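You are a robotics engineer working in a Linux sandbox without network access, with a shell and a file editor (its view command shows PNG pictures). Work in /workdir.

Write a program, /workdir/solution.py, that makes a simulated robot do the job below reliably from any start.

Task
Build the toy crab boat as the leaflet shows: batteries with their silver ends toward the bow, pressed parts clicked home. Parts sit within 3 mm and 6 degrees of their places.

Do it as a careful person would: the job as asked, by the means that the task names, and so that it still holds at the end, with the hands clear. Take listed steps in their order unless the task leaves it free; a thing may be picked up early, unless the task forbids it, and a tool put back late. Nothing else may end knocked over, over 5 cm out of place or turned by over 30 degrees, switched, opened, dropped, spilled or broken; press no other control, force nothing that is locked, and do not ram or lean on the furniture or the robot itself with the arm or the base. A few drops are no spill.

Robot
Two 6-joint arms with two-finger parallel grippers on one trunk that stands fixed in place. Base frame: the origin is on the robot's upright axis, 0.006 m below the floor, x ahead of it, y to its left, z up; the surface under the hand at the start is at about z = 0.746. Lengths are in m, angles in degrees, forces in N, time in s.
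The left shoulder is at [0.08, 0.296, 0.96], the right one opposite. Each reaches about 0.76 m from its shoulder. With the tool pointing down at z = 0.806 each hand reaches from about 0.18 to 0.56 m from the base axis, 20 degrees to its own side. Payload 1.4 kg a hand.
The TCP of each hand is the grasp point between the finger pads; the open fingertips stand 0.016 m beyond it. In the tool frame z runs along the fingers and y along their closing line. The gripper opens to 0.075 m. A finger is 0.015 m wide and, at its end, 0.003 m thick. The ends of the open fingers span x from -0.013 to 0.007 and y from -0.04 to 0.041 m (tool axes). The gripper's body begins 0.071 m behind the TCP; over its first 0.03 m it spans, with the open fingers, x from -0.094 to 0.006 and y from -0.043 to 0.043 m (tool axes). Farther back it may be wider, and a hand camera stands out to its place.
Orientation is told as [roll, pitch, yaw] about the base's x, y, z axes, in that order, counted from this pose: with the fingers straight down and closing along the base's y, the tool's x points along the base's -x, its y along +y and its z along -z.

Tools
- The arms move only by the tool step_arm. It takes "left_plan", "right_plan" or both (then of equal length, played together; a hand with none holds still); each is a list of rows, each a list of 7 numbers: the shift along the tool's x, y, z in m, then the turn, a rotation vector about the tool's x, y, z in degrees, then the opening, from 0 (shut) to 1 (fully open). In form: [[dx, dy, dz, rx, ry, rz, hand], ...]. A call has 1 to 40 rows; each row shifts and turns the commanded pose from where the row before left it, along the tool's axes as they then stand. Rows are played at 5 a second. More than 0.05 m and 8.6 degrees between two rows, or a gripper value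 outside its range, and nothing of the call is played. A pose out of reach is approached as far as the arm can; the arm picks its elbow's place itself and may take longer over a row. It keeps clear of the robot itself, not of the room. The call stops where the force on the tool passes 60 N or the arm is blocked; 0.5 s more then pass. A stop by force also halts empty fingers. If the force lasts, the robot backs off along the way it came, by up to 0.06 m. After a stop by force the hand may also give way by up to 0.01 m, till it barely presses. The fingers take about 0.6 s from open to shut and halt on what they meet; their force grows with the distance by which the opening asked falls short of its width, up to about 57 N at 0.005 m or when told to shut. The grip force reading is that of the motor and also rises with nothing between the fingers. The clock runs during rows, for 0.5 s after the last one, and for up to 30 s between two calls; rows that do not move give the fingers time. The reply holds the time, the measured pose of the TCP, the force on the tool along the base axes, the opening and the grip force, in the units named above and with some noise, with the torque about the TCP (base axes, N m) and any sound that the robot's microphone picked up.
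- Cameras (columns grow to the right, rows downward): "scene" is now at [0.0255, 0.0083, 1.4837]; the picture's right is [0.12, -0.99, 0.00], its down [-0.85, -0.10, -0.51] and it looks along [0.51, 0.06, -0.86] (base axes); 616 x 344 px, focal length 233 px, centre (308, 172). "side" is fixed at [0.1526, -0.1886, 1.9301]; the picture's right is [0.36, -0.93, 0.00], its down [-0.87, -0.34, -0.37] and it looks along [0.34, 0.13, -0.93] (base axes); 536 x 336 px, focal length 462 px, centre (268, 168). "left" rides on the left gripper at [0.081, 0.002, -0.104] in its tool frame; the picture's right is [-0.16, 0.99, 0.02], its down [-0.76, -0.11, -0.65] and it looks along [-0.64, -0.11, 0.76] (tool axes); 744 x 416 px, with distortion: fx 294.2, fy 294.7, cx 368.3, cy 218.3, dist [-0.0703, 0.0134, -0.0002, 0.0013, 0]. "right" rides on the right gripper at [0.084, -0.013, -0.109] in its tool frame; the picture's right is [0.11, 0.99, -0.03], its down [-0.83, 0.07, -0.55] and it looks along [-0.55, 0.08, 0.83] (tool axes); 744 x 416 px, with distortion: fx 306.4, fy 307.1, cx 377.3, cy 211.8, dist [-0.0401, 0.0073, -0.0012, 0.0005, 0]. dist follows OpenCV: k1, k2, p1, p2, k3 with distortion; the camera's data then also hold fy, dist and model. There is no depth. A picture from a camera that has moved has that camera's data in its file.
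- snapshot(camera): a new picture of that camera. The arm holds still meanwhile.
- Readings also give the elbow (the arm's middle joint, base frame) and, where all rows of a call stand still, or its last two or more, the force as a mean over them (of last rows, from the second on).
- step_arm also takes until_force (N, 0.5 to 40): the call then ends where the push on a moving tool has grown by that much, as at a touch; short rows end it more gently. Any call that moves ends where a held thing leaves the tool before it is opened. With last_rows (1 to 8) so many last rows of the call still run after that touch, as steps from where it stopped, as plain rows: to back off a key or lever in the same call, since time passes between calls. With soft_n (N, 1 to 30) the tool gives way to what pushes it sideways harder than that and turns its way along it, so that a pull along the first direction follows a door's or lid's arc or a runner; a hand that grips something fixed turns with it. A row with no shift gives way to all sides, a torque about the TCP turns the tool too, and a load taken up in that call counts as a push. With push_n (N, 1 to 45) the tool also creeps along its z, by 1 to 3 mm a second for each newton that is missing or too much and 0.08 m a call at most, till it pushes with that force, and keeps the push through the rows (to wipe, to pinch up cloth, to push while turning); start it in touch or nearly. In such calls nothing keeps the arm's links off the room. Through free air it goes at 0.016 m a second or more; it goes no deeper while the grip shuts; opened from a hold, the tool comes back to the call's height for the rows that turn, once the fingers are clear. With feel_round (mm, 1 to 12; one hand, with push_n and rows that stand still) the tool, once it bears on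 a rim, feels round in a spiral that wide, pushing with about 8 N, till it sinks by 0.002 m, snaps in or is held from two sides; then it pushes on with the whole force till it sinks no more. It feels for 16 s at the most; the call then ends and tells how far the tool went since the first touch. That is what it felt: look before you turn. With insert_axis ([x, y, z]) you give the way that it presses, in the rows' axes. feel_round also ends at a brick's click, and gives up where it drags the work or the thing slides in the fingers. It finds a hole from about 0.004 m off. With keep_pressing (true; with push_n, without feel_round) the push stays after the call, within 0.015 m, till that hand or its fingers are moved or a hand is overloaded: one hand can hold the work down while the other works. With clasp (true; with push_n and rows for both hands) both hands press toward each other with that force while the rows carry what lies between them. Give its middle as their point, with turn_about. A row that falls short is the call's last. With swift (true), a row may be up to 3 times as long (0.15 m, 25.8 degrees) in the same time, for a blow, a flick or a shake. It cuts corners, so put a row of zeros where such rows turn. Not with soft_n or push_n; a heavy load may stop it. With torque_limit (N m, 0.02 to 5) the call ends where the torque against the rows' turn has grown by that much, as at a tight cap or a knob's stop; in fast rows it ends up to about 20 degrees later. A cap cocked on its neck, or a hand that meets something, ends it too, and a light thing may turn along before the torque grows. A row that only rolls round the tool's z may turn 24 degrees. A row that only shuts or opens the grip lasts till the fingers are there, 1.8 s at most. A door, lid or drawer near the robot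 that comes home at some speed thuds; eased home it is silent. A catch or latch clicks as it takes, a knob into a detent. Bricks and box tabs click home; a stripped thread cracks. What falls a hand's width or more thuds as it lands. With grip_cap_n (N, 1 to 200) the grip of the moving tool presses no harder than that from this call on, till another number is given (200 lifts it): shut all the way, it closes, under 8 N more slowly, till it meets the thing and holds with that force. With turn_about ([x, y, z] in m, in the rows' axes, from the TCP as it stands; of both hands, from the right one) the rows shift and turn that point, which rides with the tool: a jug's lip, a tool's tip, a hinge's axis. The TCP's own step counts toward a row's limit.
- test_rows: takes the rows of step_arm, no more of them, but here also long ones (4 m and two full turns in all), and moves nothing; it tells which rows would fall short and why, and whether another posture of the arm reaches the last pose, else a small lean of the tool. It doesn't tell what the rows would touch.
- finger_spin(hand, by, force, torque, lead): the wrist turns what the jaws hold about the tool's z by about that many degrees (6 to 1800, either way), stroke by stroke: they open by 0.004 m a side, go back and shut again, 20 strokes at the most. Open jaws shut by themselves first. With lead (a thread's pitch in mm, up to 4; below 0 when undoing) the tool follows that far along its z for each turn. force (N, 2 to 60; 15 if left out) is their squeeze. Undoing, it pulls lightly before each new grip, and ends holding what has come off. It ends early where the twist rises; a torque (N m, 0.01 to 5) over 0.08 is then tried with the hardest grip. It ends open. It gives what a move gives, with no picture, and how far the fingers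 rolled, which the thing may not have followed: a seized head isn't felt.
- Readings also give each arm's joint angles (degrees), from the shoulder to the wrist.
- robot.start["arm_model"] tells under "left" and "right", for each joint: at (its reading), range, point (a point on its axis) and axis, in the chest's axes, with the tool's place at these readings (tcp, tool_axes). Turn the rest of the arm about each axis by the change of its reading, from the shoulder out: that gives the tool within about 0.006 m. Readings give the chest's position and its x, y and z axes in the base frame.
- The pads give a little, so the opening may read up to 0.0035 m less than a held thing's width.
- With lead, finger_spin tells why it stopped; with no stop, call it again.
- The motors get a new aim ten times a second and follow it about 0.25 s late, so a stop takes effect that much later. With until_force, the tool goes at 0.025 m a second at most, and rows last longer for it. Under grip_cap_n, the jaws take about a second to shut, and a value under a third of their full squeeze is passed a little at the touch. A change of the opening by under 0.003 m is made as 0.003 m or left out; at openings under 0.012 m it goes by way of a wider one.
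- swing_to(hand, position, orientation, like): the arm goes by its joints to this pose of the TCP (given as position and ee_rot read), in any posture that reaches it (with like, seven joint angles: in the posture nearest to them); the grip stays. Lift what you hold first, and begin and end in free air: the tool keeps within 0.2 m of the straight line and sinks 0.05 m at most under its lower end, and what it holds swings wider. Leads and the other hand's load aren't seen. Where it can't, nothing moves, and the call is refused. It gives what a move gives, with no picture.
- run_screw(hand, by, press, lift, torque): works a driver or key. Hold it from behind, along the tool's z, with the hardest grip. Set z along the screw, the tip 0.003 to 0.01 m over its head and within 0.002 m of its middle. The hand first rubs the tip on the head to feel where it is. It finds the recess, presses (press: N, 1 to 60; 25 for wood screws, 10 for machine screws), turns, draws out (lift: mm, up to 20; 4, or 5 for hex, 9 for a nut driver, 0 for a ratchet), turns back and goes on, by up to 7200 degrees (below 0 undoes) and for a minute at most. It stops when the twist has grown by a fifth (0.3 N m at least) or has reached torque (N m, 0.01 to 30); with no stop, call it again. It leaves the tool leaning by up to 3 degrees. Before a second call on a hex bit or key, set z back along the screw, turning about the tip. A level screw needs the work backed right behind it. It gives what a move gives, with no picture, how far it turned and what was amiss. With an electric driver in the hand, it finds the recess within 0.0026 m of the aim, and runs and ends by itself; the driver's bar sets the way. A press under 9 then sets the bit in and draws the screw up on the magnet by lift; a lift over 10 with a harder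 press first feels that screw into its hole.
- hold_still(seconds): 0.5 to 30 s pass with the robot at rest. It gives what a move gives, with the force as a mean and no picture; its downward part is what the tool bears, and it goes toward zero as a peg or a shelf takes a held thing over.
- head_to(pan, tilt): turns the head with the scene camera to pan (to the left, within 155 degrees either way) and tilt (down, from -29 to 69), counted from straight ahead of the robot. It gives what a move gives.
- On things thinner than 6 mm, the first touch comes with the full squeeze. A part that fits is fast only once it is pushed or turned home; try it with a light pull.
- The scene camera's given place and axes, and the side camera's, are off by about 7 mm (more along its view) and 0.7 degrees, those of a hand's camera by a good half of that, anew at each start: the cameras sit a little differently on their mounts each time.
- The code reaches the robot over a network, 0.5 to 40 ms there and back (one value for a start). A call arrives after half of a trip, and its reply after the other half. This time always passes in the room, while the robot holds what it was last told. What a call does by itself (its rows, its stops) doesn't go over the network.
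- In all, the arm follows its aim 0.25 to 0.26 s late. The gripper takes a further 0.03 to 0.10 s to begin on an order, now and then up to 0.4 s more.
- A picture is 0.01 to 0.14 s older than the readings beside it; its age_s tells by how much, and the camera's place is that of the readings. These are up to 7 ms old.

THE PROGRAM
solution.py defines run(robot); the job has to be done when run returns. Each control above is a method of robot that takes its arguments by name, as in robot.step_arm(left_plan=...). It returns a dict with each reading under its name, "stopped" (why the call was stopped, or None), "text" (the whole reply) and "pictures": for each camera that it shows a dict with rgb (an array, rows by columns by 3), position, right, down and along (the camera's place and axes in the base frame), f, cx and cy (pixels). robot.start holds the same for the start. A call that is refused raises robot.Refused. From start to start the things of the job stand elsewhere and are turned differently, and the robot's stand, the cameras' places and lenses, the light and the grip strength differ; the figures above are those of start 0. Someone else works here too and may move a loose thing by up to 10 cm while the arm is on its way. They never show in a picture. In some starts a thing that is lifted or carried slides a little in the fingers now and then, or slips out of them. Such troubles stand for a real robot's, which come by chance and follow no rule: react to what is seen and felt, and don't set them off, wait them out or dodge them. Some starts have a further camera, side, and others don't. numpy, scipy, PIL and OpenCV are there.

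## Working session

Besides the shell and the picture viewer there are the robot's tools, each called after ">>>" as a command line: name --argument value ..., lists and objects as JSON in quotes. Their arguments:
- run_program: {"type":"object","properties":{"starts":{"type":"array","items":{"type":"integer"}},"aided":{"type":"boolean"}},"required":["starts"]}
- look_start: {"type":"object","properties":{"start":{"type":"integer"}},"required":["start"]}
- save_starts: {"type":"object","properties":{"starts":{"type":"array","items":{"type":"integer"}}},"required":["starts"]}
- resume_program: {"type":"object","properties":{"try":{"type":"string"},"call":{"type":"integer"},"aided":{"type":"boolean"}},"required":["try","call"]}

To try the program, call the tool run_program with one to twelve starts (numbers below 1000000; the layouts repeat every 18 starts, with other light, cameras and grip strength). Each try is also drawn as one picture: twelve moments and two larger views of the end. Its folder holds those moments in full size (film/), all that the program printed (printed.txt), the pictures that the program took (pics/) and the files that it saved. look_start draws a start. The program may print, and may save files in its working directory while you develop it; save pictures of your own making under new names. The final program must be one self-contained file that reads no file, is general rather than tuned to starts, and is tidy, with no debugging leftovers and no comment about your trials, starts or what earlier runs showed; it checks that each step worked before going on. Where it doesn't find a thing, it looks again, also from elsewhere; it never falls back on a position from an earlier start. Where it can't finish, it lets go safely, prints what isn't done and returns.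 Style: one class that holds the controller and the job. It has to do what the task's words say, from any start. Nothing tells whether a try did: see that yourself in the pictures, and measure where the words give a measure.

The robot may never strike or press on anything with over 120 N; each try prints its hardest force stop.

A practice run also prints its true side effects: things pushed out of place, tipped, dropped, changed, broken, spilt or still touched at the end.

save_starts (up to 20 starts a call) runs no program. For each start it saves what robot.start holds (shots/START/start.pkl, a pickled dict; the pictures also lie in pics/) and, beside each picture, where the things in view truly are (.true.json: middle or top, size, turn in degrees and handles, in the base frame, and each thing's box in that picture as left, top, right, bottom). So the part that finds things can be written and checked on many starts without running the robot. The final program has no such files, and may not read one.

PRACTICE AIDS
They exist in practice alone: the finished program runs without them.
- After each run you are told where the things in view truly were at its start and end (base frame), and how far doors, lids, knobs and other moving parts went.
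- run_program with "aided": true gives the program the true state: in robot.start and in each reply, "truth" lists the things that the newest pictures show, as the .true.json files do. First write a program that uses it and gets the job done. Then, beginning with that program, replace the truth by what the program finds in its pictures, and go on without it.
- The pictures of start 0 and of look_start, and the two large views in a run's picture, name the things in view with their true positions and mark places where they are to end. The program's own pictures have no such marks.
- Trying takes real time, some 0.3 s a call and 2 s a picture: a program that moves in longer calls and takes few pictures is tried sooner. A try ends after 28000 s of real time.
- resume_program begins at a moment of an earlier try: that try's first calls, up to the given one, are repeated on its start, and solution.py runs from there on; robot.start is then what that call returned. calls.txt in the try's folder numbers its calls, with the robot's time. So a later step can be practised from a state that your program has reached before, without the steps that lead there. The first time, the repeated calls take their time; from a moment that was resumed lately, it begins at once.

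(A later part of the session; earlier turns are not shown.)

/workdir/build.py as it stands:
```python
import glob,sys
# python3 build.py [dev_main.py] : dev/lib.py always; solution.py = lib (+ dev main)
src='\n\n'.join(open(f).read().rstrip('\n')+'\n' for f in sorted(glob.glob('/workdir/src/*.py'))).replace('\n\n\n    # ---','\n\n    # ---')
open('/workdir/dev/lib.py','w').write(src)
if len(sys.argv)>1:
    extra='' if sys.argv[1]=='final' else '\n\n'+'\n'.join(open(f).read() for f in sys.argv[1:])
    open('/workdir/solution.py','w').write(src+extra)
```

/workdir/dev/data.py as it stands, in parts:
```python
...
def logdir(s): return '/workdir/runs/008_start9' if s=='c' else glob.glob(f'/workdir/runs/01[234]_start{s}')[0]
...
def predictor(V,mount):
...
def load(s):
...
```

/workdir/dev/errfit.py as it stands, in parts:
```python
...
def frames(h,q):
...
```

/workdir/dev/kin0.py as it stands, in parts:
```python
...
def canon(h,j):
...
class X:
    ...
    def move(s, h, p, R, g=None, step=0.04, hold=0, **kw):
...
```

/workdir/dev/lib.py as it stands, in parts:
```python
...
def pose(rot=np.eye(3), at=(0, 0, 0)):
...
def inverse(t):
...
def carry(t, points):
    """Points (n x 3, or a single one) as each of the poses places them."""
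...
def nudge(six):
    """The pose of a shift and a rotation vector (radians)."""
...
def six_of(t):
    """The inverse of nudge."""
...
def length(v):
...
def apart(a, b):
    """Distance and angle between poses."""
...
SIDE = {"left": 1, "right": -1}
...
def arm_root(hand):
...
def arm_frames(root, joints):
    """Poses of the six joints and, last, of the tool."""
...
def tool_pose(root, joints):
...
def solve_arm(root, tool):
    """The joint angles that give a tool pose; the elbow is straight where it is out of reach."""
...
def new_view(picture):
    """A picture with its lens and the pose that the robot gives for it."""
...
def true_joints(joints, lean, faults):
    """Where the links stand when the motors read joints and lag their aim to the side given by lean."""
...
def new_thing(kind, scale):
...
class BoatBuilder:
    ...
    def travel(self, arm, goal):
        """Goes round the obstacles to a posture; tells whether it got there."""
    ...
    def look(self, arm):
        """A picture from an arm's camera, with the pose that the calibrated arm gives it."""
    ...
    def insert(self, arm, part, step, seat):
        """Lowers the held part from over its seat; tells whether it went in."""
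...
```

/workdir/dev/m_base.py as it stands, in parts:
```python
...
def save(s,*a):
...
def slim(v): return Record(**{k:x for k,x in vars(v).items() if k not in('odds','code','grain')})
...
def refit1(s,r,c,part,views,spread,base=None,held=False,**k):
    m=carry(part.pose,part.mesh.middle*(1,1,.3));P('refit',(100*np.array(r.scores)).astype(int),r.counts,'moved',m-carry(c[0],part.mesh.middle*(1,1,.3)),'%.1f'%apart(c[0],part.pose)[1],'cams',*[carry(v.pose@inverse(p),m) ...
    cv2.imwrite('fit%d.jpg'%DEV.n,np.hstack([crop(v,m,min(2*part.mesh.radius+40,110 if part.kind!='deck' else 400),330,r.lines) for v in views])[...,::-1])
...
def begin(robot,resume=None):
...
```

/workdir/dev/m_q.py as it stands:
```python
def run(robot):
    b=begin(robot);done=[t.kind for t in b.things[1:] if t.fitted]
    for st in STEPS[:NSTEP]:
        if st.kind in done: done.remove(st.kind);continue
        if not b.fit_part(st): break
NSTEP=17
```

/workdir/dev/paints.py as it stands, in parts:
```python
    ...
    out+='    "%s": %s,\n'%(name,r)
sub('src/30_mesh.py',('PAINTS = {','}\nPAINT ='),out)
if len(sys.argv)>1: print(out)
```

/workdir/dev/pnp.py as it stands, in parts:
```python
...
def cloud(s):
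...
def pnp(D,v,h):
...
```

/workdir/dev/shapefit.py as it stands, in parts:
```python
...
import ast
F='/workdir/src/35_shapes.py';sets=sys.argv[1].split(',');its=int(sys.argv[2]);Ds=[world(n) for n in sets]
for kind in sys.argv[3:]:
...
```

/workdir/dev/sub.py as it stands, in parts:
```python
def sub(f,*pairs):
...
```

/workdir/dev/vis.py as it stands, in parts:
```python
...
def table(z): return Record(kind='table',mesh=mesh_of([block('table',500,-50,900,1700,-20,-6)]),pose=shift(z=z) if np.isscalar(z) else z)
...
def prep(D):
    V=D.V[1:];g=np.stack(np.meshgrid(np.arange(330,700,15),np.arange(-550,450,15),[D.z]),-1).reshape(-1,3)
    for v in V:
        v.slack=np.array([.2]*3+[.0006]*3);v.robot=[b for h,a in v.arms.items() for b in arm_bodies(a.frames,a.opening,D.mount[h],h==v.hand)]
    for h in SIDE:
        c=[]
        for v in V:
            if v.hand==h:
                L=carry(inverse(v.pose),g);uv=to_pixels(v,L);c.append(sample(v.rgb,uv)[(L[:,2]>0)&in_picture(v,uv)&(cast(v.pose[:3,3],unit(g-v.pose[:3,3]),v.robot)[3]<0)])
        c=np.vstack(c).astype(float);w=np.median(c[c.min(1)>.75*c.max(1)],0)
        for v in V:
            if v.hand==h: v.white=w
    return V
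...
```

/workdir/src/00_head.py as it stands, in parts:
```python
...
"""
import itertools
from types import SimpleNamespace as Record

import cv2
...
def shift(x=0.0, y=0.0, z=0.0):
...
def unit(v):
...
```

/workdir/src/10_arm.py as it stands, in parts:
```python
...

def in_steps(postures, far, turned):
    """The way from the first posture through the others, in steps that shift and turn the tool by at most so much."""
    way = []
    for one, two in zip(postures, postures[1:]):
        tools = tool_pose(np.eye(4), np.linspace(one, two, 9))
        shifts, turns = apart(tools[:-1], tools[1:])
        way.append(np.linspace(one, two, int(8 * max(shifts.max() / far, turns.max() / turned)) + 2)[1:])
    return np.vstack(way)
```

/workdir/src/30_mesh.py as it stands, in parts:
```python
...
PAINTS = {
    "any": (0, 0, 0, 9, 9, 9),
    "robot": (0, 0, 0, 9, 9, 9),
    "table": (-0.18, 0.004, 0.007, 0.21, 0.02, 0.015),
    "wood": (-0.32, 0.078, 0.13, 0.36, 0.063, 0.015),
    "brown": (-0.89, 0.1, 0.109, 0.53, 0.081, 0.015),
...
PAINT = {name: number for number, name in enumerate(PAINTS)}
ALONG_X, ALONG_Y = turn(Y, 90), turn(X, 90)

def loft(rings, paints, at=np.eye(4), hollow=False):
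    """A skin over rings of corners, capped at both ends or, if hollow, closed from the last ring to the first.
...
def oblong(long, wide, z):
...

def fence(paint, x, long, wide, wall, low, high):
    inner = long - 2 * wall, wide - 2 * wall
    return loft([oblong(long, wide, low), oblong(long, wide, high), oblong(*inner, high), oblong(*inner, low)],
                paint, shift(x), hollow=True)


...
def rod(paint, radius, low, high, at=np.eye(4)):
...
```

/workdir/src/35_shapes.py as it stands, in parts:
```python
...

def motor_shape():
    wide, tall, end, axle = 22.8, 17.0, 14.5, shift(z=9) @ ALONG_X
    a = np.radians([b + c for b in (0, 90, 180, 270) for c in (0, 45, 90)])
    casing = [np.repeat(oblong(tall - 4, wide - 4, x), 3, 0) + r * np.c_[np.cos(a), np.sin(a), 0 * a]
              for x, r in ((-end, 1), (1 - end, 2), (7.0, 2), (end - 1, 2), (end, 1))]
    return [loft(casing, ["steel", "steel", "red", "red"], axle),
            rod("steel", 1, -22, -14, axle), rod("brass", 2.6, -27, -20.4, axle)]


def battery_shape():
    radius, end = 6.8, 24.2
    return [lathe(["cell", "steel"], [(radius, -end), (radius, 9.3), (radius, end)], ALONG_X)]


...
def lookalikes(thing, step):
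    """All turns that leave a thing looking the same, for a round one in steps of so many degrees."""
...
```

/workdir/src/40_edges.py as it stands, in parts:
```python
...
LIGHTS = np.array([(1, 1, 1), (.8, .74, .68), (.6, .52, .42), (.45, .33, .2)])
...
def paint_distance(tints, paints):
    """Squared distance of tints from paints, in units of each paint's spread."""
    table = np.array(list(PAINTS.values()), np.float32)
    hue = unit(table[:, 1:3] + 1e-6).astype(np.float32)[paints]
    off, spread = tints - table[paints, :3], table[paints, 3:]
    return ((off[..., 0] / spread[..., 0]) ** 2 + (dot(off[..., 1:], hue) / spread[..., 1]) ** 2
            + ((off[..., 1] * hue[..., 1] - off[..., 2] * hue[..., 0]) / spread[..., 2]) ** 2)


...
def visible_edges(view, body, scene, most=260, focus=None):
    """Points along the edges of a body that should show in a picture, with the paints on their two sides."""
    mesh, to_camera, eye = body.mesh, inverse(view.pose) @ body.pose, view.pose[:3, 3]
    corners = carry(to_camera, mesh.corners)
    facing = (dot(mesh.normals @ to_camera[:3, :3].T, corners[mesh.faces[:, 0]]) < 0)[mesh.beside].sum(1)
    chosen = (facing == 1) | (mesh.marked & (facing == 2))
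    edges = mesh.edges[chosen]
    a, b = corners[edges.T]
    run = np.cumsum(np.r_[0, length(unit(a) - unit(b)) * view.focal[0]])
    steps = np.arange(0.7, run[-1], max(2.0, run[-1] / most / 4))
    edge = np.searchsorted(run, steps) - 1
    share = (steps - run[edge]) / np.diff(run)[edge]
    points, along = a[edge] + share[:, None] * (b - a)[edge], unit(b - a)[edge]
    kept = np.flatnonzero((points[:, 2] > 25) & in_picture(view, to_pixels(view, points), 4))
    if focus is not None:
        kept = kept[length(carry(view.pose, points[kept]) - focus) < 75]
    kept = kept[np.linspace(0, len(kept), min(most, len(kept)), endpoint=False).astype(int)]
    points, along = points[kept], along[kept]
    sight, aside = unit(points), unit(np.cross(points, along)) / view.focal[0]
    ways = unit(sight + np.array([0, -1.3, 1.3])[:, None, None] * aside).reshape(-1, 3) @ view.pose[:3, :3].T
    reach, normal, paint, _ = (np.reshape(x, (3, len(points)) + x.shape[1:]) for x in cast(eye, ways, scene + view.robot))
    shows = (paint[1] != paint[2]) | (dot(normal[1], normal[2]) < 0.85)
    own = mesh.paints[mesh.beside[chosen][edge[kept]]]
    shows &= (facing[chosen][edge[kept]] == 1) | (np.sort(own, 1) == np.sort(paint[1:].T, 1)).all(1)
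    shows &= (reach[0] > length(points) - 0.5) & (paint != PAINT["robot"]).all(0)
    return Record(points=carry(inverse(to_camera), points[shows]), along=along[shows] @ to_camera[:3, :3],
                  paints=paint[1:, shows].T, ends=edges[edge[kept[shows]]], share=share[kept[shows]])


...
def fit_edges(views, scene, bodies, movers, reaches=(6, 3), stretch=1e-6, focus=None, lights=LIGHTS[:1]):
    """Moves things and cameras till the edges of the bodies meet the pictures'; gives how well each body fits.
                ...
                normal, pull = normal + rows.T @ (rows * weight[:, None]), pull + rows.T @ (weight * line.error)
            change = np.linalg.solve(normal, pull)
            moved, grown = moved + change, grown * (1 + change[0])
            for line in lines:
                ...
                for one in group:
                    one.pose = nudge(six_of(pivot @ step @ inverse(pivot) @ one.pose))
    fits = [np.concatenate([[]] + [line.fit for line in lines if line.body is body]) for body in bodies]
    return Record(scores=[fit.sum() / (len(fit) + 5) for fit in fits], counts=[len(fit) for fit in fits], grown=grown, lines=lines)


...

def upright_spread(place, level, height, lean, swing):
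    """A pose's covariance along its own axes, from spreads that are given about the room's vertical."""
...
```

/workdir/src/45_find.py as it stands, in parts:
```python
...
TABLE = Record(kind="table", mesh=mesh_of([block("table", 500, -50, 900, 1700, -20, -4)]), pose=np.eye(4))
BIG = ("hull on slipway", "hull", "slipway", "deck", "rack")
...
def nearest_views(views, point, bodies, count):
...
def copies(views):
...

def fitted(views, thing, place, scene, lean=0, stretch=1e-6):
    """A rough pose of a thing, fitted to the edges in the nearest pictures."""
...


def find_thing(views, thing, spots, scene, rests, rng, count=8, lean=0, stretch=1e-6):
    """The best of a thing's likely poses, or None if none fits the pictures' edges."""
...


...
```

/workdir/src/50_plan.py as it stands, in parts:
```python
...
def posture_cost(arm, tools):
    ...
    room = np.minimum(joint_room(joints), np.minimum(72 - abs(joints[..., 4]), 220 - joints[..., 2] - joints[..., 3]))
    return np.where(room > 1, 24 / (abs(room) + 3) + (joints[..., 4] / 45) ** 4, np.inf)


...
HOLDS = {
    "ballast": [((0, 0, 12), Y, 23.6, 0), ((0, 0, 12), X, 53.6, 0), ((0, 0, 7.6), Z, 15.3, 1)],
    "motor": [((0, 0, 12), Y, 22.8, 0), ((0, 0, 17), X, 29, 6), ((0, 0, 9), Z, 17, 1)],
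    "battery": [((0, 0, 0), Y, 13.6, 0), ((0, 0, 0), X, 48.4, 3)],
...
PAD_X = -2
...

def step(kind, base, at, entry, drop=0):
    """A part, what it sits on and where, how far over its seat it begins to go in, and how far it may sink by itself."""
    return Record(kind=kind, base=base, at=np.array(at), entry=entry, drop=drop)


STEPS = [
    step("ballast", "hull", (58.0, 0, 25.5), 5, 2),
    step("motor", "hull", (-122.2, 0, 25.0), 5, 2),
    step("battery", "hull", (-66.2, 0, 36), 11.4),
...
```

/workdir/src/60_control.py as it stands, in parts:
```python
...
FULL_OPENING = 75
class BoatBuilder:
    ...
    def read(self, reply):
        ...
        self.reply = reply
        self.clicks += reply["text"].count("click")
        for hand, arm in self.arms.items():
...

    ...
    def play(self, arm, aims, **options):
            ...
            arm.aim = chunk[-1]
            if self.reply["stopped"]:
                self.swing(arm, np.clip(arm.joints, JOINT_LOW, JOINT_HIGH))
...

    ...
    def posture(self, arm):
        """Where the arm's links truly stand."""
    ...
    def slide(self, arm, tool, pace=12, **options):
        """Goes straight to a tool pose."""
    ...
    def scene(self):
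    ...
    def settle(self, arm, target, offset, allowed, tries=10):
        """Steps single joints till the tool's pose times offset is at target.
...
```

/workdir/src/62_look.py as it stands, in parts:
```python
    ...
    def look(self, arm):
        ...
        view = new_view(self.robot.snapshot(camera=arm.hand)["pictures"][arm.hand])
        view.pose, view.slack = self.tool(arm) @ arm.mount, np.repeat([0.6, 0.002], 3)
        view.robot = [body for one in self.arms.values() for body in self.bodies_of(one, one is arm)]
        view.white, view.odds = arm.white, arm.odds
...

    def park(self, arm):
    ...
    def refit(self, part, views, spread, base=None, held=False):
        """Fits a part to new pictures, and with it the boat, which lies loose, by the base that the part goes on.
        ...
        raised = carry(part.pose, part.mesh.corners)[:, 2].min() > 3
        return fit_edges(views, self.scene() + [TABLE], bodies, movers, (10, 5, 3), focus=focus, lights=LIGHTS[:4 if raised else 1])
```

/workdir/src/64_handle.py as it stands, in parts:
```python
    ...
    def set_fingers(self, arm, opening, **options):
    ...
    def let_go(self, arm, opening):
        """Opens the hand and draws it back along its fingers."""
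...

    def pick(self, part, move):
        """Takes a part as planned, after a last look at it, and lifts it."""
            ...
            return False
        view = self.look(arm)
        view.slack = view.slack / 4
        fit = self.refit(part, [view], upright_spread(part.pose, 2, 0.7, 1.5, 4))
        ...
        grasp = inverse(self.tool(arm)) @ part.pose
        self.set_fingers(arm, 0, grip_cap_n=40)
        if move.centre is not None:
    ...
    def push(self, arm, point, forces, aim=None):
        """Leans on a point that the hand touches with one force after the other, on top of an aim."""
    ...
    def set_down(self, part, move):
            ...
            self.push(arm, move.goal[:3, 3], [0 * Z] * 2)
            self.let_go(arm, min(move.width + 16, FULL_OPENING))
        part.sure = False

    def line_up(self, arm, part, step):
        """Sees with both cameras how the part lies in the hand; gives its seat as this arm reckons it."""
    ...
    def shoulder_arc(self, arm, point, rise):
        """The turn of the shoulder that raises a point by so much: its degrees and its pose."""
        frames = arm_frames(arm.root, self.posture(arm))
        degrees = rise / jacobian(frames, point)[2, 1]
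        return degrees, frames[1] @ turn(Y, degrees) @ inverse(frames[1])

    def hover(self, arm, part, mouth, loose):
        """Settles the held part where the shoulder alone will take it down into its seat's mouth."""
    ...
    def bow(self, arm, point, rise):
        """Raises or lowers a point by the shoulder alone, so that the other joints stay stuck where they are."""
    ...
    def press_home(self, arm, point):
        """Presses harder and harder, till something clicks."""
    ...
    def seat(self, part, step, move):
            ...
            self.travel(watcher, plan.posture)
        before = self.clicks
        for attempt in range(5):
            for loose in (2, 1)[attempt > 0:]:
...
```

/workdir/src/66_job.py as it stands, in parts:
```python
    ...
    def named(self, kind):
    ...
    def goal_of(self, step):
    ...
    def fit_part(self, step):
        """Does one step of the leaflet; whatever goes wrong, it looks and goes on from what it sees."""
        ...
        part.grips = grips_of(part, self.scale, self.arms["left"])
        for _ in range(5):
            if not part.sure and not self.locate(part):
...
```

```bash
cd /workdir; cat > /tmp/a.py <<'E'
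import sys,json;sys.path.insert(0,'/workdir/dev')
from pnp import *
C=Record(**pickle.load(open('/workdir/runs/020_start16/ck111.pkl','rb')));D=cloud(16);a=C.arms['left']
d,an=apart(predictor(D.V,D.mount)(D.faults),np.array([v.pose for v in D.V]));print(d[1:].round(1),an[1:].round(2))
for f in sorted(glob.glob('/workdir/runs/020_start16/pics/*left.json'))[1:]:
    j=json.load(open(f));j['rgb']=cv2.imread(f[:-4]+'png')[...,::-1];v=new_view(j)
    q=true_joints(solve_arm(arm_root('left'),v.pose@inverse(D.mount['left'])),0,a.faults);T=tool_pose(a.root,q);v.pose=C.level@T@a.mount;p,k=pnp(D,v,'left');p=inverse(C.level)@p@inverse(a.mount)
    if k>25: print(f[-13:-10],k,q.round(),(p-T)[:3,3].round(1),(six_of(p@inverse(T))[3:]*57).round(1))
E
python3 /tmp/a.py
```

```text
[0.5 0.6 0.2 0.  0.2 0.3 0.5 0.6 0.4 0.3 0.2 0.1 0.5 0.3 0.7 0.4 0.2 0.4 0.2 0.3 0.2 0.1 0.2 0.3 0.4 0.3 0.2 0.2 0.1 0.1 0.3 0.2] [0.1  0.12 0.08 0.08 0.08 0.1  0.13 0.06 0.24 0.09 0.12 0.06 0.03 0.13 0.2  0.02 0.07 0.07 0.04 0.11 0.09 0.04 0.02 0.08 0.2  0.12 0.07 0.02 0.04 0.04 0.05 0.07]
005 38 [-17.  58.  61.  37.   0.   1.] [0.7 2.4 1.9] [-0.  -0.2  0.2]
051 135 [-41.  40.  86.   8.  12. -20.] [1.8 1.6 1.1] [-0.  -0.2  0.2]
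061 144 [-41.  40.  86.   8.  12. -20.] [1.5 2.  1.6] [-0.1 -0.1  0.2]
085 146 [-41.  40.  86.   8.  12. -20.] [1.6 1.9 1.6] [-0.  -0.1  0.2]
089 95 [-27.  25. 116.  41.  -0. -39.] [ 2.1 -0.8  0.6] [ 0.1 -0.3 -0.2]
106 86 [-16.  13. 151. -14.  30.  34.] [0.3 1.8 0.2] [-0.1 -0.2  0.1]
111 46 [-13.  15. 152. -20. -20. -64.] [ 1.4 -0.1  0.5] [ 0.  -0.3 -0.2]
114 37 [-32.  28. 114.  39.  30. 103.] [ 1.1  2.  -0.3] [ 0.1 -0.2  0.1]
124 273 [ 12.   0.  79.  83. -28.  98.] [ 0.4 -1.1 -0.7] [ 0.1 -0.  -0.2]
126 26 [ 39.  21. 131.  52. -40. -98.] [0.4 0.5 1. ] [ 0.1  0.  -0.2]
128 43 [ 99.  28. 123.  65. -20. -72.] [-0.4 -0.8 -0.5] [-0.1 -0.1 -0.1]
151 29 [-33.  69.  38.  68. -10. -52.] [-7.2  0.2 -3.8] [ 0.1 -0.   0.1]
164 30 [-34.  72.  33.  70.  -6. -53.] [-7.  3. -5.] [-0.2  0.2  0.5]
196 26 [-35.  77.  23.  76.  -4. -52.] [-11.2   3.9  -3.4] [-0.2  0.9  0.6]
221 142 [-39.  64.  20.  87.   5. -51.] [-6.5  3.2 -4.4] [-0.5  0.2  0.5]
226 100 [-44.  35.  97. -19.  18. -63.] [ 1.3  1.8 -1.3] [-0.1 -0.1  0.1]
228 211 [-32.  55.  43.  53.  20.  92.] [-3.  -1.1  0.8] [-0.  -0.1 -0.2]
230 258 [-38.  40.  74.  37.  44.  48.] [ 0.8  1.3 -0.6] [ 0.1 -0.   0.2]
232 107 [-37.  31. 100.  -3.   8. -34.] [-0.4 -1.  -0.3] [ 0.  -0.1 -0.1]
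235 202 [-35.  27. 106.   7.  26.  95.] [-0.8 -0.3  1.8] [-0.  -0.1 -0.4]
239 55 [-20.  48.  59.  47. -37. -75.] [-0.   0.3 -0.4] [ 0.  -0.2 -0.3]
248 179 [-48.  -1. 129.  -6.  18.  38.] [ 1.   3.  -0.2] [ 0.1 -0.2 -0. ]
251 62 [-13.  44.  60.  38. -35. -59.] [ 0.1 -1.4  2.2] [ 0.1 -0.2  0.1]
253 108 [-66.  32.  78.  25.  55.  98.] [ 1.4 -0.1 -0.9] [0.3 0.  0. ]
255 156 [-46.   5. 119.  18.  42.  15.] [-0.1 -0.5 -0.9] [ 0.  -0.2 -0.1]
257 224 [-30.  35.  81.  22.  15.  70.] [-0.9 -0.8  0.9] [ 0.2 -0.3 -0.2]
260 134 [-30.  45.  60.  34.  -6. -24.] [ 0.1 -1.3  1.1] [-0.  -0.4 -0.1]
264 210 [-33.  26. 102.  -6. -11.  31.] [ 1.   1.9 -0.5] [ 0. -0.  0.]
266 73 [-32.  17. 116. -12. -10. -38.] [-0.7 -1.2 -0.8] [-0.2 -0.1 -0.3]
268 96 [-65.  29.  90.  19.  46.  87.] [ 1.5  1.4 -0.1] [ 0.1 -0.2  0. ]
273 154 [-43.   0. 123.  16.  31.  22.] [ 1.6  2.5 -1.4] [ 0.1 -0.1 -0. ]
275 106 [-57.  35.  74.  36.  46. 106.] [ 0.9  0.  -1.1] [ 0.2 -0.4  0.2]
284 94 [-39.  32.  87.  -0.   9. -35.] [0.6 1.1 1.1] [-0.1 -0.2  0.2]
286 240 [-35.  41.  69.  26.  22.  53.] [-0.8 -1.8  1.6] [ 0.1 -0.3 -0.3]
290 71 [-33.  41.  81.  13. -20. -51.] [2.1 2.9 1.8] [-0.  -0.3  0. ]
293 178 [-34.  39.  89.   2.  -1.  54.] [1.  1.6 1.7] [ 0.1 -0.3  0.1]
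295 188 [-30.  19. 104.   1.  10.   6.] [-0.7 -1.7 -0.5] [-0.   0.  -0.2]
297 153 [-45.  49.  59.  46.  49. 109.] [1.4 0.9 1.4] [ 0.1 -0.1  0.2]
306 121 [-57.  33.  76.  56.  43.  75.] [ 1.4  1.2 -0.3] [ 0.1 -0.   0. ]
308 68 [ -8.  24.  93.  29. -35. -74.] [ 0.7 -1.  -1.8] [-0.  -0.2 -0.1]
310 145 [-29. -43. 155.  -1. -29.  31.] [ 1.2  1.7 -0.6] [-0.1  0.   0.1]
317 151 [-28.  41.  87.   5. -17.  32.] [-0.8 -1.1  1.5] [-0.  -0.2 -0.3]
```

```bash
cd /workdir; cat > dev/m_ext.py <<'E'
def run(robot):
    b=begin(robot);a=b.arms['left'];L=[]
    for q in [[-35,40,70,55,5,-50],[-35,48,55,62,5,-50],[-35,53,45,67,5,-50],[-35,56,40,69,5,-50],[-35,58,35,72,5,-50],[-35,61,28,76,5,-50],[-33,67,40,68,-10,-52],[-33,60,55,60,-10,-52],[-35,45,35,80,5,-50],[-35,35,55,70,5,-50]]:
        b.travel(a,np.array(q,float));r=b.reply;v=b.look(a);L.append((slim(v),a.joints,r['left_joint angles'],r['left_position'],r['left_elbow'],a.aim))
    pickle.dump(L,open('L.pkl','wb'));save(b)
E
python3 build.py dev/m_base.py dev/m_ext.py
```

```text
(no output)
```

>>> run_program --starts '[16]' --aided true

```text
start 16: the program ran to its end; ended at 22 s after 22 calls; force stops 0; side effects: none; picture: runs/021_start16/film.png
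truly, at the start (base frame, m): ballast bar middle [0.625, 0.119, 0.74], turned 162.0 degrees; toy creel middle [0.427, -0.417, 0.745], turned 104.0 degrees; toy creel middle [0.313, 0.117, 0.745], turned 131.0 degrees; fish hatch middle [0.393, -0.572, 0.742], turned 136.0 degrees; winch drum middle [0.631, 0.394, 0.743], turned 79.0 degrees; wheelhouse middle [0.676, -0.559, 0.753], turned -117.0 degrees; smoke stack middle [0.361, 0.075, 0.749], turned -173.0 degrees; boat mast middle [0.438, 0.295, 0.8], turned 51.0 degrees; life ring middle [0.616, -0.281, 0.737], turned 140.0 degrees; boat rudder middle [0.234, 0.257, 0.753], turned 112.0 degrees; battery middle [0.368, 0.375, 0.739], turned -167.0 degrees; battery middle [0.378, 0.31, 0.739], turned -74.0 degrees; boat motor middle [0.355, 0.175, 0.741], turned 112.0 degrees; boat deck middle [0.353, -0.143, 0.744], turned -90.0 degrees; cabin roof middle [0.683, 0.312, 0.743], turned -124.0 degrees; red side light middle [0.518, -0.577, 0.738], turned 110.0 degrees
truly, at the end (base frame, m): ballast bar middle [0.625, 0.119, 0.74], turned 162.0 degrees; toy creel middle [0.427, -0.417, 0.745], turned 104.0 degrees; toy creel middle [0.313, 0.117, 0.745], turned 131.0 degrees; fish hatch middle [0.393, -0.572, 0.742], turned 136.0 degrees; winch drum middle [0.631, 0.394, 0.743], turned 79.0 degrees; wheelhouse middle [0.676, -0.559, 0.753], turned -117.0 degrees; smoke stack middle [0.361, 0.075, 0.749], turned -173.0 degrees; boat mast middle [0.438, 0.295, 0.8], turned 51.0 degrees; life ring middle [0.616, -0.281, 0.737], turned 140.0 degrees; boat rudder middle [0.234, 0.257, 0.753], turned 112.0 degrees; battery middle [0.368, 0.375, 0.739], turned -167.0 degrees; battery middle [0.378, 0.31, 0.739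], turned -74.0 degrees; boat motor middle [0.355, 0.175, 0.741], turned 112.0 degrees; boat deck middle [0.353, -0.143, 0.744], turned -90.0 degrees; cabin roof middle [0.683, 0.312, 0.743], turned -124.0 degrees; red side light middle [0.518, -0.577, 0.738], turned 110.0 degrees
```

```bash
cd /workdir; cat > /tmp/a.py <<'E'
import sys,json;sys.path.insert(0,'/workdir/dev')
from pnp import *
C=Record(**pickle.load(open('/workdir/runs/020_start16/ck111.pkl','rb')));D=cloud(16);a=C.arms['left']
for v,q,g,pos,el,aim in pickle.load(open('/workdir/runs/021_start16/L.pkl','rb')):
    T=v.pose@inverse(a.mount);v.pose=C.level@v.pose;p,k=pnp(D,v,'left');p=inverse(C.level)@p@inverse(a.mount)
    print(k,q.round(1),(kin0.canon('left',g)-q).round(1),(aim-q).round(1),(p-T)[:3,3].round(1),(six_of(p@inverse(T))[3:]*57).round(1))
E
python3 /tmp/a.py; cat runs/021_start16/log.txt
```

```text
153 [-37.4  38.6  70.4  50.3   6.3 -51.4] [-0. -0. -0.  0.  0. -0.] [-0.2  1.6 -1.8 -0.5  0.6 -0.6] [ 0.7 -0.4  0.3] [-0.  -0.1 -0.1]
144 [-36.9  46.4  55.6  57.2   6.3 -51.6] [-0.  0. -0. -0.  0.  0.] [ 0.3  1.8 -2.   1.5  0.4 -0.3] [ 0.5 -0.4  0.8] [ 0.  -0.1 -0.1]
160 [-36.8  51.5  45.2  62.5   6.2 -51.2] [ 0. -0. -0. -0. -0. -0.] [ 0.2  1.7 -1.6  1.2  0.2  0.5] [-0.1 -0.2  0.1] [ 0.  -0.1 -0. ]
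143 [-37.   54.9  39.5  65.1   6.3 -51.3] [ 0. -0.  0.  0. -0.  0.] [-0.1  1.3 -0.9  0.6  0.3  0.1] [-2.2  1.4 -1. ] [0.  0.1 0.1]
160 [-37.1  56.4  35.6  67.4   6.4 -51.5] [-0.  0.  0.  0. -0.  0.] [-0.3  1.8 -2.   1.3 -0.1  0.3] [-4.3  1.7 -1.5] [-0.   0.4  0.3]
160 [-37.2  59.5  28.5  71.5   6.2 -51.1] [ 0.  0. -0. -0.  0. -0.] [-0.3  1.8 -1.9  1.1 -0.6  0.4] [-6.8  2.8 -3. ] [-0.   0.5  0.4]
30 [-34.9  65.5  41.4  62.9  -9.  -53.2] [-0.   0.1  0.  -0.   0.  -0. ] [ 0.4  1.7 -0.7  0.1 -0.7 -0.8] [-4.3  1.4 -0.3] [-0.1  0.3  0.1]
29 [-35.   58.   55.5  55.8  -9.3 -53.4] [-0.  0.  0.  0. -0. -0.] [ 0.5 -1.2  0.2 -0.7 -0.5 -0.6] [-0.2  0.2  0.2] [-0.  -0.1 -0.1]
153 [-37.3  42.8  36.2  75.1   6.3 -51.1] [-0.  0.  0. -0.  0.  0.] [-0.3 -0.8 -2.5  1.6  0.6  0.4] [-0.2  0.5 -0.8] [-0.1 -0.1 -0.1]
170 [-37.2  33.8  55.   65.9   6.3 -51.1] [-0. -0.  0. -0. -0.  0.] [ 0.1 -1.7  0.7 -1.2  0.3 -0.5] [ 0.6  0.2 -0.2] [-0. -0. -0.]
```

```bash
cd /workdir; cat > dev/base_b.py <<'E'
from pnp import *
def true_frame(s):
    D=load(s);R=pickle.load(open(logdir(s)+'/det.pkl','rb'));A=[];B=[]
    for k,p,*_ in R.P:
        c=carry(R.level@p,new_thing(k,R.s).mesh.middle);t=[1e3*np.array(t['centre']) for t in D.truth if KIND.get(t['name'])==k and k!='hull']
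        if t and length(np.array(t)-c).min()<45: A.append(c);B.append(t[length(np.array(t)-c).argmin()])
    A,B=np.array(A),np.array(B);r=Rotation.align_vectors(B-B.mean(0),A-A.mean(0))[0].as_matrix();T=pose(r,B.mean(0)-r@A.mean(0));return T,np.median(length(carry(T,A)-B)),D
E
cat > /tmp/a.py <<'E'
import sys,json;sys.path.insert(0,'/workdir/dev')
from base_b import *
for s in (0,1,2,3,14,16):
    B,e,D=true_frame(s);print(s,'%.1f'%e,(six_of(B)[3:]*57).round(1),*[(B@arm_root(h)@nudge(f[4])-arm_root(h))[:3,3].round() for h,f in zip(SIDE,D.faults)],D.faults[:,0].round(1).tolist())
C=Record(**pickle.load(open('/workdir/runs/020_start16/ck111.pkl','rb')));D=cloud(16);a=C.arms['left']
for v,q,g,pos,el,aim in pickle.load(open('/workdir/runs/021_start16/L.pkl','rb')):
    v.pose=C.level@v.pose;p,k=pnp(D,v,'left');T=B@p@inverse(a.mount);w=lambda T:length(carry(T,(-44,0,-166.3))+74*np.array([-.3,.2,.93])-(76,288,960))
    print(q.round(1),(solve_arm(arm_root('left'),T)-q).round(1),(1e3*np.array(el)-arm_frames(arm_root('left'),q)[2,:3,3]).round(1))
E
python3 /tmp/a.py
```

```text
0 0.8 [-0.2 -1.   0.2] [ 7. -1. -3.] [ 9.  1. -2.] [[-0.3, 0.3, -0.1, 1.9, 0.9, -0.1], [-0.2, 0.2, 0.3, 1.8, 0.4, 2.3]]
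1 0.6 [ 0.  -1.3 -1.3] [ 7. -1. -1.] [-9.  2.  1.] [[1.2, 0.5, 0.1, 1.5, 0.3, -1.2], [1.7, 0.6, 0.2, -2.4, -0.9, 2.6]]
2 0.6 [ 0.  -0.5 -0.4] [ 8.  4. -1.] [ 4. -0. -2.] [[-0.0, 0.1, 0.2, 1.8, 0.6, 3.8], [0.6, -0.4, 0.1, 0.7, -0.6, -0.9]]
3 0.7 [ 0.  -1.2  0.1] [-6.  0. -0.] [-6.  2. -0.] [[-0.2, 0.3, -0.0, -1.5, 0.3, 0.4], [-0.0, 0.5, -0.1, -1.3, 0.3, 4.9]]
14 0.8 [ 0.  -1.3 -0.5] [ 4.  1. -1.] [-2.  1. -0.] [[0.8, 0.5, -0.0, 1.0, -1.0, -0.3], [0.3, 0.8, -0.1, -0.4, 0.9, 3.5]]
16 0.8 [ 0.2 -1.2 -1.8] [17.  2. -3.] [-4.  2. -1.] [[2.0, 0.5, 0.2, 4.0, -1.1, 1.3], [1.7, 0.4, -0.0, -0.9, 0.0, 3.9]]
[-37.4  38.6  70.4  50.3   6.3 -51.4] [ 1.6  3.5 -4.8  5.8 -0.6 -0.2] [ 0.1  0.3 -0.3]
[-36.9  46.4  55.6  57.2   6.3 -51.6] [ 1.2  4.5 -6.9  6.9 -0.6 -0.1] [ 0.2 -0.4 -0. ]
[-36.8  51.5  45.2  62.5   6.2 -51.2] [ 1.2  5.6 -9.   8.  -0.5 -0. ] [-0.5 -0.1 -0.3]
[-37.   54.9  39.5  65.1   6.3 -51.3] [ 1.4  5.8 -9.3  8.3 -0.6  0.1] [-0.3 -0.1  0.3]
[-37.1  56.4  35.6  67.4   6.4 -51.5] [ 1.4  6.  -9.8  8.7 -0.7  0.4] [-0.4 -0.6 -0.2]
[-37.2  59.5  28.5  71.5   6.2 -51.1] [  1.4   7.1 -11.9   9.9  -0.7   0.6] [-0.  -0.4 -0.1]
[-34.9  65.5  41.4  62.9  -9.  -53.2] [ 1.3  5.6 -9.5  9.  -0.3  0.3] [ 0.2 -0.1 -0.1]
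[-35.   58.   55.5  55.8  -9.3 -53.4] [ 1.3  4.8 -7.6  7.7 -0.  -0. ] [ 0.3 -0.3 -0. ]
[-37.3  42.8  36.2  75.1   6.3 -51.1] [ 1.4  6.1 -9.3  7.9 -0.7 -0.1] [ 0.5 -0.4  0.1]
[-37.2  33.8  55.   65.9   6.3 -51.1] [ 1.3  4.1 -5.2  5.8 -0.7 -0. ] [ 0.  -0.1 -0.4]
```

```bash
cd /workdir/dev; cat > /tmp/e.py <<'E'
import sys;sys.path.insert(0,'/workdir/dev')
from sub import sub
sub('src/30_mesh.py','def fence(','''def cushion(paint, x, long, wide, high, radius):
    """A block with rounded edges."""
    a = np.radians([b + c for b in (0, 90, 180, 270) for c in (0, 45, 90)])
    rings = [np.repeat(oblong(long - 2 * radius, wide - 2 * radius, z), 3, 0) + out * radius * np.c_[np.cos(a), np.sin(a), 0 * a]
             for out, z in ((0.05, 0), (0.7, 0.3 * radius), (1, radius), (1, high - radius), (0.7, high - 0.3 * radius), (0.05, high))]
    return loft(rings, paint, shift(x))


def fence(''',
'ALONG_X, ALONG_Y','PAINT_TABLE = np.array(list(PAINTS.values()), np.float32)\nALONG_X, ALONG_Y')
sub('src/35_shapes.py',('def motor_shape','def battery_shape'),'''def motor_shape():
    wide, tall, radius, axle = 23.6, 18.0, 2.2, shift(z=9) @ ALONG_X
    return [cushion("steel", -3.8, 22.0, wide, tall, radius), cushion("red", 11.1, 7.4, wide, tall, radius),
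            rod("steel", 1, -22, -14, axle), rod("brass", 2.6, -27.0, -20.4, axle)]


''')
sub('src/40_edges.py','''    table = np.array(list(PAINTS.values()), np.float32)
    hue = unit(table[:, 1:3] + 1e-6).astype(np.float32)[paints]
    off, spread = tints - table[paints, :3], table[paints, 3:]''','''    hue = unit(PAINT_TABLE[:, 1:3] + 1e-6).astype(np.float32)[paints]
    off, spread = tints - PAINT_TABLE[paints, :3], PAINT_TABLE[paints, 3:]''',
'''    return Record(points=carry(inverse(to_camera), points[shows]), along=along[shows] @ to_camera[:3, :3],
                  paints''','''    contrast = length((PAINT_TABLE[paint[1, shows], :3] - PAINT_TABLE[paint[2, shows], :3]) * (1.5, 8, 8)).clip(0.4, 1)
    return Record(points=carry(inverse(to_camera), points[shows]), along=along[shows] @ to_camera[:3, :3], contrast=contrast,
                  paints''',
('    fits = [np.concatenate','def upright_spread'),'''    fits, counts = np.zeros((2, len(bodies)))
    for line in lines:
        own = np.array([line.body is body for body in bodies])
        fits, counts = fits + own * (line.fit @ line.edges.contrast), counts + own * line.edges.contrast.sum()
    return Record(scores=fits / (counts + 8), counts=counts, grown=grown, lines=lines)


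def camera_movers(views):
    return [([view], view.slack) for view in views]


''')
sub('dev/vis.py','v.slack=np.array([.2]*3+[.0006]*3)','v.slack=np.diag([.2]*3+[.0006]*3)**2')
sub('src/45_find.py',('def fitted(','def find_thing'),'''def levelled(thing, place):
    """The pose nearest to a given one in which a thing lies as it would on a level top."""
    ups = (thing.rests[:, 2, :3] @ lookalikes(thing, 2)[:, :3, :3]).reshape(-1, 3) @ place[:3, :3].T
    middle = pose(at=carry(place, thing.mesh.middle))
    place = middle @ pose(Rotation.align_vectors([Z], [ups[ups[:, 2].argmax()]])[0].as_matrix()) @ inverse(middle) @ place
    lowest = carry(place, thing.mesh.corners)[:, 2].min()
    return shift(z=-lowest * (lowest < 3)) @ place


def fitted(views, thing, place, scene, lean=0, stretch=1e-6):
    """A rough pose of a thing, fitted to the edges in the nearest pictures; it leans only if that fits clearly better."""
    big, trial = thing.kind in BIG, Record(mesh=thing.mesh, pose=place)
    near = copies(nearest_views(views, carry(place, thing.mesh.middle) + 3 * Z, scene, 10 if big else 6))
    raised = carry(place, thing.mesh.corners)[:, 2].min() > 2 and not big
    spread = upright_spread(place, 10 if big else 4, 3 if raised or lean or big else 1.2, max(lean, 1), 15)
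    fit = fit_edges(near, scene + [trial, TABLE], [trial], [([trial], spread)] + camera_movers(near),
                    (20, 12, 6, 3) if big else (6, 3), stretch, lights=LIGHTS[:4 if raised else 1])
    flat = lean and fitted(views, thing, levelled(thing, trial.pose), scene)
    return flat if flat and flat.score > fit.scores[0] - 0.06 else Record(pose=trial.pose, score=fit.scores[0], grown=fit.grown)


''')
sub('src/50_plan.py',' ((0, 0, 17), X, 29, 6),','','Y, 22.8, 0','Y, 23.6, 0','Z, 17, 1)','Z, 18, 1)',
'24 / (abs(room) + 3) + (joints[..., 4] / 45) ** 4','24 / (abs(room) + 3) + (joints[..., 4] / 45) ** 4 + reach_doubt(joints)',
'def step(kind, base, at, entry, drop=0):','def step(kind, base, at, entry, drop=0, pressed=True):','entry=entry, drop=drop)','entry=entry, drop=drop, pressed=pressed)',
'25.5), 5, 2)','25.5), 5, 2, False)','25.0), 5, 2)','25.5), 5)')
sub('src/10_arm.py','def in_steps','''def reach_doubt(joints):
    """How unsure the readings are of the reach of a nearly straight arm."""
    return 0.35 * np.maximum(47 - joints[..., 2], 0)


def in_steps''')
sub('src/60_control.py','reply["text"].count("click")','len(re.findall(r"heard:.*(?:click|snap)", reply["text"]))',
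'if self.reply["stopped"]:','if self.reply["stopped"] or "out of reach" in self.reply["text"]:')
sub('src/00_head.py','import itertools\n','import itertools\nimport re\n')
sub('src/62_look.py','''        view.pose, view.slack = self.tool(arm) @ arm.mount, np.repeat([0.6, 0.002], 3)
''','''        frames = arm_frames(arm.root, self.posture(arm))
        view.pose = frames[6] @ arm.mount
        outward = np.r_[unit((frames[3] - frames[1])[:3, 3]) @ view.pose[:3, :3], 0, 0, 0] * reach_doubt(arm.joints)
        view.slack = np.diag(np.repeat([0.7, 0.002], 3) ** 2) + np.outer(outward, outward)
''',
'''        return fit_edges(views, self.scene() + [TABLE], bodies, movers, (10, 5, 3), focus''','''        reaches = (18, 10, 5, 3)[all(np.trace(view.slack) < 4 for view in views):]
        return fit_edges(views, self.scene() + [TABLE], bodies, movers, reaches, focus''')
sub('src/64_handle.py',('        view = self.look(arm)\n        view.slack','        self.set_fingers(arm, 0'),'''        pad = shift(PAD_X, 0, 10)
        for back, loose in ((16, 2.5), (0, 1), (0, 1)):
            if back or reach_doubt(arm.joints) > 1:
                reckoned = self.sight(arm, part)
                far, turned = apart(part.pose @ move.grip, move.start @ move.grip)
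                if back and not (part.sure and far < 8 and turned < 12):
                    part.pose, part.sure = move.start, False
                    return False
            tool = reckoned @ move.grip @ shift(z=-back)
            if apart(tool, self.tool(arm))[0] > 4:
                self.slide(arm, tool)
            self.settle(arm, tool @ pad, pad, np.diag([1, 1, 1, 40, 40, 40]) / loose, 5)
        grasp = inverse(self.tool(arm)) @ reckoned
''',
'    def pick(self','''    def sight(self, arm, part):
        """Fits a part to a picture of the hand that is about to take it; gives its pose as that arm reckons it."""
        view = self.look(arm)
        reckoned = view.pose
        part.sure = self.refit(part, [view], upright_spread(part.pose, 2, 0.7, 0.7, 4)).scores[0] > 0.33
        return reckoned @ inverse(view.pose) @ part.pose

    def pick(self''',
'''            self.let_go(arm, min(move.width + 16, FULL_OPENING))
        part.sure = False''','''            self.let_go(arm, min(move.width + 16, FULL_OPENING))
        part.pose = levelled(part, part.pose)''',
('        before = self.clicks\n        for attempt',None),'''        before, seat = self.clicks, goal
        for attempt in range(5):
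            for loose in (2, 1, 1, 1)[attempt > 0:]:
                seat, fit = self.line_up(arm, part, step)
                was = self.tool(arm)
                self.hover(arm, part, shift(*self.rng.normal(0, 0.12 * attempt, 2), entry - 0.5) @ seat, loose)
                if loose == 1 and apart(was, self.tool(arm))[0] * reach_doubt(arm.joints) < 4:
                    break
            if self.insert(arm, part, step, seat) or attempt == 4:
                break
            self.bow(arm, seat[:3, 3], 5)
        if step.pressed and self.clicks == before:
            self.park(watcher)
            self.press_home(arm, carry(self.tool(arm), (PAD_X, 0, 8)))
        part.clicked = self.clicks > before
        self.push(arm, seat[:3, 3], [-Z] * 2)
        self.let_go(arm, move.openings[1])
        self.check_seat(part, step, [self.look(one) for one in (arm, watcher)[:2 - step.pressed]])

    def check_seat(self, part, step, views):
        """Sees how a part lies at its seat; it counts as seated unless another pose fits the pictures clearly better."""
        goals, fits = self.goal_of(step) @ lookalikes(part, 1), []
        goal = inverse(self.goal_of(step)) @ goals[apart(goals, part.pose)[1].argmin()]
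        for doubt, spread in ((0, (0.5, 0.4, 0.5, 1)), (0.07, (2, 3, 6, 6))):
            part.pose = self.goal_of(step) @ goal
            fit = self.refit(part, copies(views), upright_spread(part.pose, *spread), self.named(step.base))
            fits.append((fit.scores[0] - doubt, inverse(self.goal_of(step)) @ part.pose))
        score, place = max(fits, key=lambda fit: fit[0])
        part.pose, part.sure = self.goal_of(step) @ place, score > 0.3 or part.clicked
''')
sub('dev/m_base.py',"r.counts,'moved'","r.counts.astype(int),'mv'","'cams',","'c',")
sub('dev/m_q.py','if not b.fit_part(st): break',"if not b.fit_part(st) and st.kind in('deck','wheelhouse','roof'): break")
sub('src/66_job.py','for _ in range(5):','for _ in range(4):')
E
python3 /tmp/e.py; cd ..; python3 build.py dev/m_base.py dev/m_q.py; cd dev; python3 refit.py 020_start14 45 2>&1 | tail -1; cat shapefit.py
```

```text
ValueError: diag requires an array of at least two dimensions
from vis import *
import ast
F='/workdir/src/35_shapes.py';sets=sys.argv[1].split(',');its=int(sys.argv[2]);Ds=[world(n) for n in sets]
for kind in sys.argv[3:]:
  src=open(F).read();fn=[n for n in ast.parse(src).body if getattr(n,'name','')==kind+'_shape' or (kind=='deck' and isinstance(n,ast.Assign) and n.targets[0].id=='BEAM') or getattr(n,'name','')=='waterline']
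  cs=[c for f in fn if getattr(f,'name','')!='waterline' for c in ast.walk(f) if isinstance(c,ast.Constant) and type(c.value)==float];cs.sort(key=lambda c:(c.lineno,c.col_offset));x0=np.array([c.value for c in cs]);x=x0.copy();n=len(x)
  unitless=np.where((x0<=1)&(kind=='hull'),.02,1)
  def build(x,k):
    for c,a in zip(cs,x): c.value=float(a)
    ns=dict(vars(lib));exec(compile(ast.Module(fn,[]),'s','exec'),ns);return solids(k,ns)
  k0='red light' if kind=='light' else kind;co=lambda x:np.vstack([s[0] for s in build(x,k0)])
  for it in range(its):
    dC=np.stack([(co(x+1e-4*e)-co(x))*1e4 for e in np.eye(n)],-1);H=np.diag(1/(2*unitless)**2);g=-H@(x-x0)*.3;sc=[];reach=6 if it<its-4 else 3;blur=2.5 if it<its-6 else 1.5 if it<its-3 else .8
    for D in Ds:
      for b in D.things:
        if b.kind.split()[-1]!=kind: continue
        b.mesh=mesh_of(build(x,b.kind),D.s);big=b.mesh.radius>90;V=[copy.copy(v) for v in best_views(D.V,carry(b.pose,b.mesh.middle),(50 if big else 16) if D.n=='c' else 12 if big else 6)]
        flat=kind not in('rudder','battery','light','drum') and b.pose[2,2]>.99 and abs((inverse(D.T)@b.pose)[2,3])<(4 if kind=='mast' else 9)
        if flat: L=inverse(D.T)@b.pose;b.pose=D.T@shift(*L[:2,3])@turn(Z,heading(L[:3,0]))
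        S=upright_spread(b.pose,3,.2 if flat else 2,.1 if flat else 5,5)
        f=fit_edges(V,D.scene,b,S,reaches=(reach,));sc.append(f.scores[0]);N=np.zeros((n+6,n+6));N[n:,n:]=np.linalg.inv(S);p=np.zeros(n+6)
        if flat: L=inverse(D.T)@b.pose;p[n+2]=-L[2,3]/.04
        for l in f.lines:
            if big: l.edges=visible_edges(l.view,b,D.scene,3000);l.across,l.spots,l.worth=edge_candidates(l.view,b.pose,l.edges,reach)
            er,w,_,loc,gr=edge_errors(l,blur);e=l.edges;gr=gr@(inverse(l.view.pose)@b.pose)[:3,:3];d=dC[e.ends[:,0]]*(1-e.share)[:,None,None]+dC[e.ends[:,1]]*e.share[:,None,None]
            A=np.c_[np.einsum('ni,nik->nk',gr,d)*D.s,gr,np.cross(e.points-b.mesh.middle,gr)];w=w/blur**2*.2*(1 if D.n=='c' else .5);N+=A.T@(A*w[:,None]);p+=A.T@(w*er)
        K=N[:n,n:]@np.linalg.inv(N[n:,n:]);H+=N[:n,:n]-K@N[n:,:n];g+=p[:n]-K@p[n:]
    x=x+1.3*np.linalg.solve(H,g)
    if it==0: s0=np.median(sc)
  lines=open(F).read().split('\n')
  for c,a,u in list(zip(cs,x,unitless))[::-1]: l=lines[c.lineno-1];lines[c.lineno-1]=l[:c.col_offset]+('%.1f' if u==1 else '%.3f')%max(a,.1)+l[c.end_col_offset:]
  open(F,'w').write('\n'.join(lines));print(kind,'%.2f->%.2f'%(s0,np.median(sc)),' '.join('%.4g>%.4g'%(a,round(b,1 if u==1 else 2)) for a,b,u in zip(x0,x,unitless) if abs(a-b)>.45*u),flush=True)
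for D in Ds: store(D)
```

```bash
cd /workdir/dev; sed -i 's/f=fit_edges(V,D.scene,b,S,reaches=(reach,))/f=fit_edges(V,D.scene,[b],[([b],S)]+camera_movers(V),reaches=(reach,))/; s/l.edges,reach)$/l.edges,reach,LIGHTS)/' shapefit.py; python3 shapefit.py c,0,1,2,3 8 motor; grep -A2 "def motor_shape" ../src/35_shapes.py; cd ..; python3 build.py dev/m_base.py dev/m_q.py; python3 -m pyflakes solution.py 2>&1 | head
```

```text
motor 0.67->0.64 18>17.4 2.2>3.1 22>20.4 7.4>9.4 27>25.9
def motor_shape():
    wide, tall, radius, axle = 23.7, 17.4, 3.1, shift(z=9) @ ALONG_X
    return [cushion("steel", -3.5, 20.4, wide, tall, radius), cushion("red", 11.3, 9.4, wide, tall, radius),
python3.13: No module named pyflakes
```

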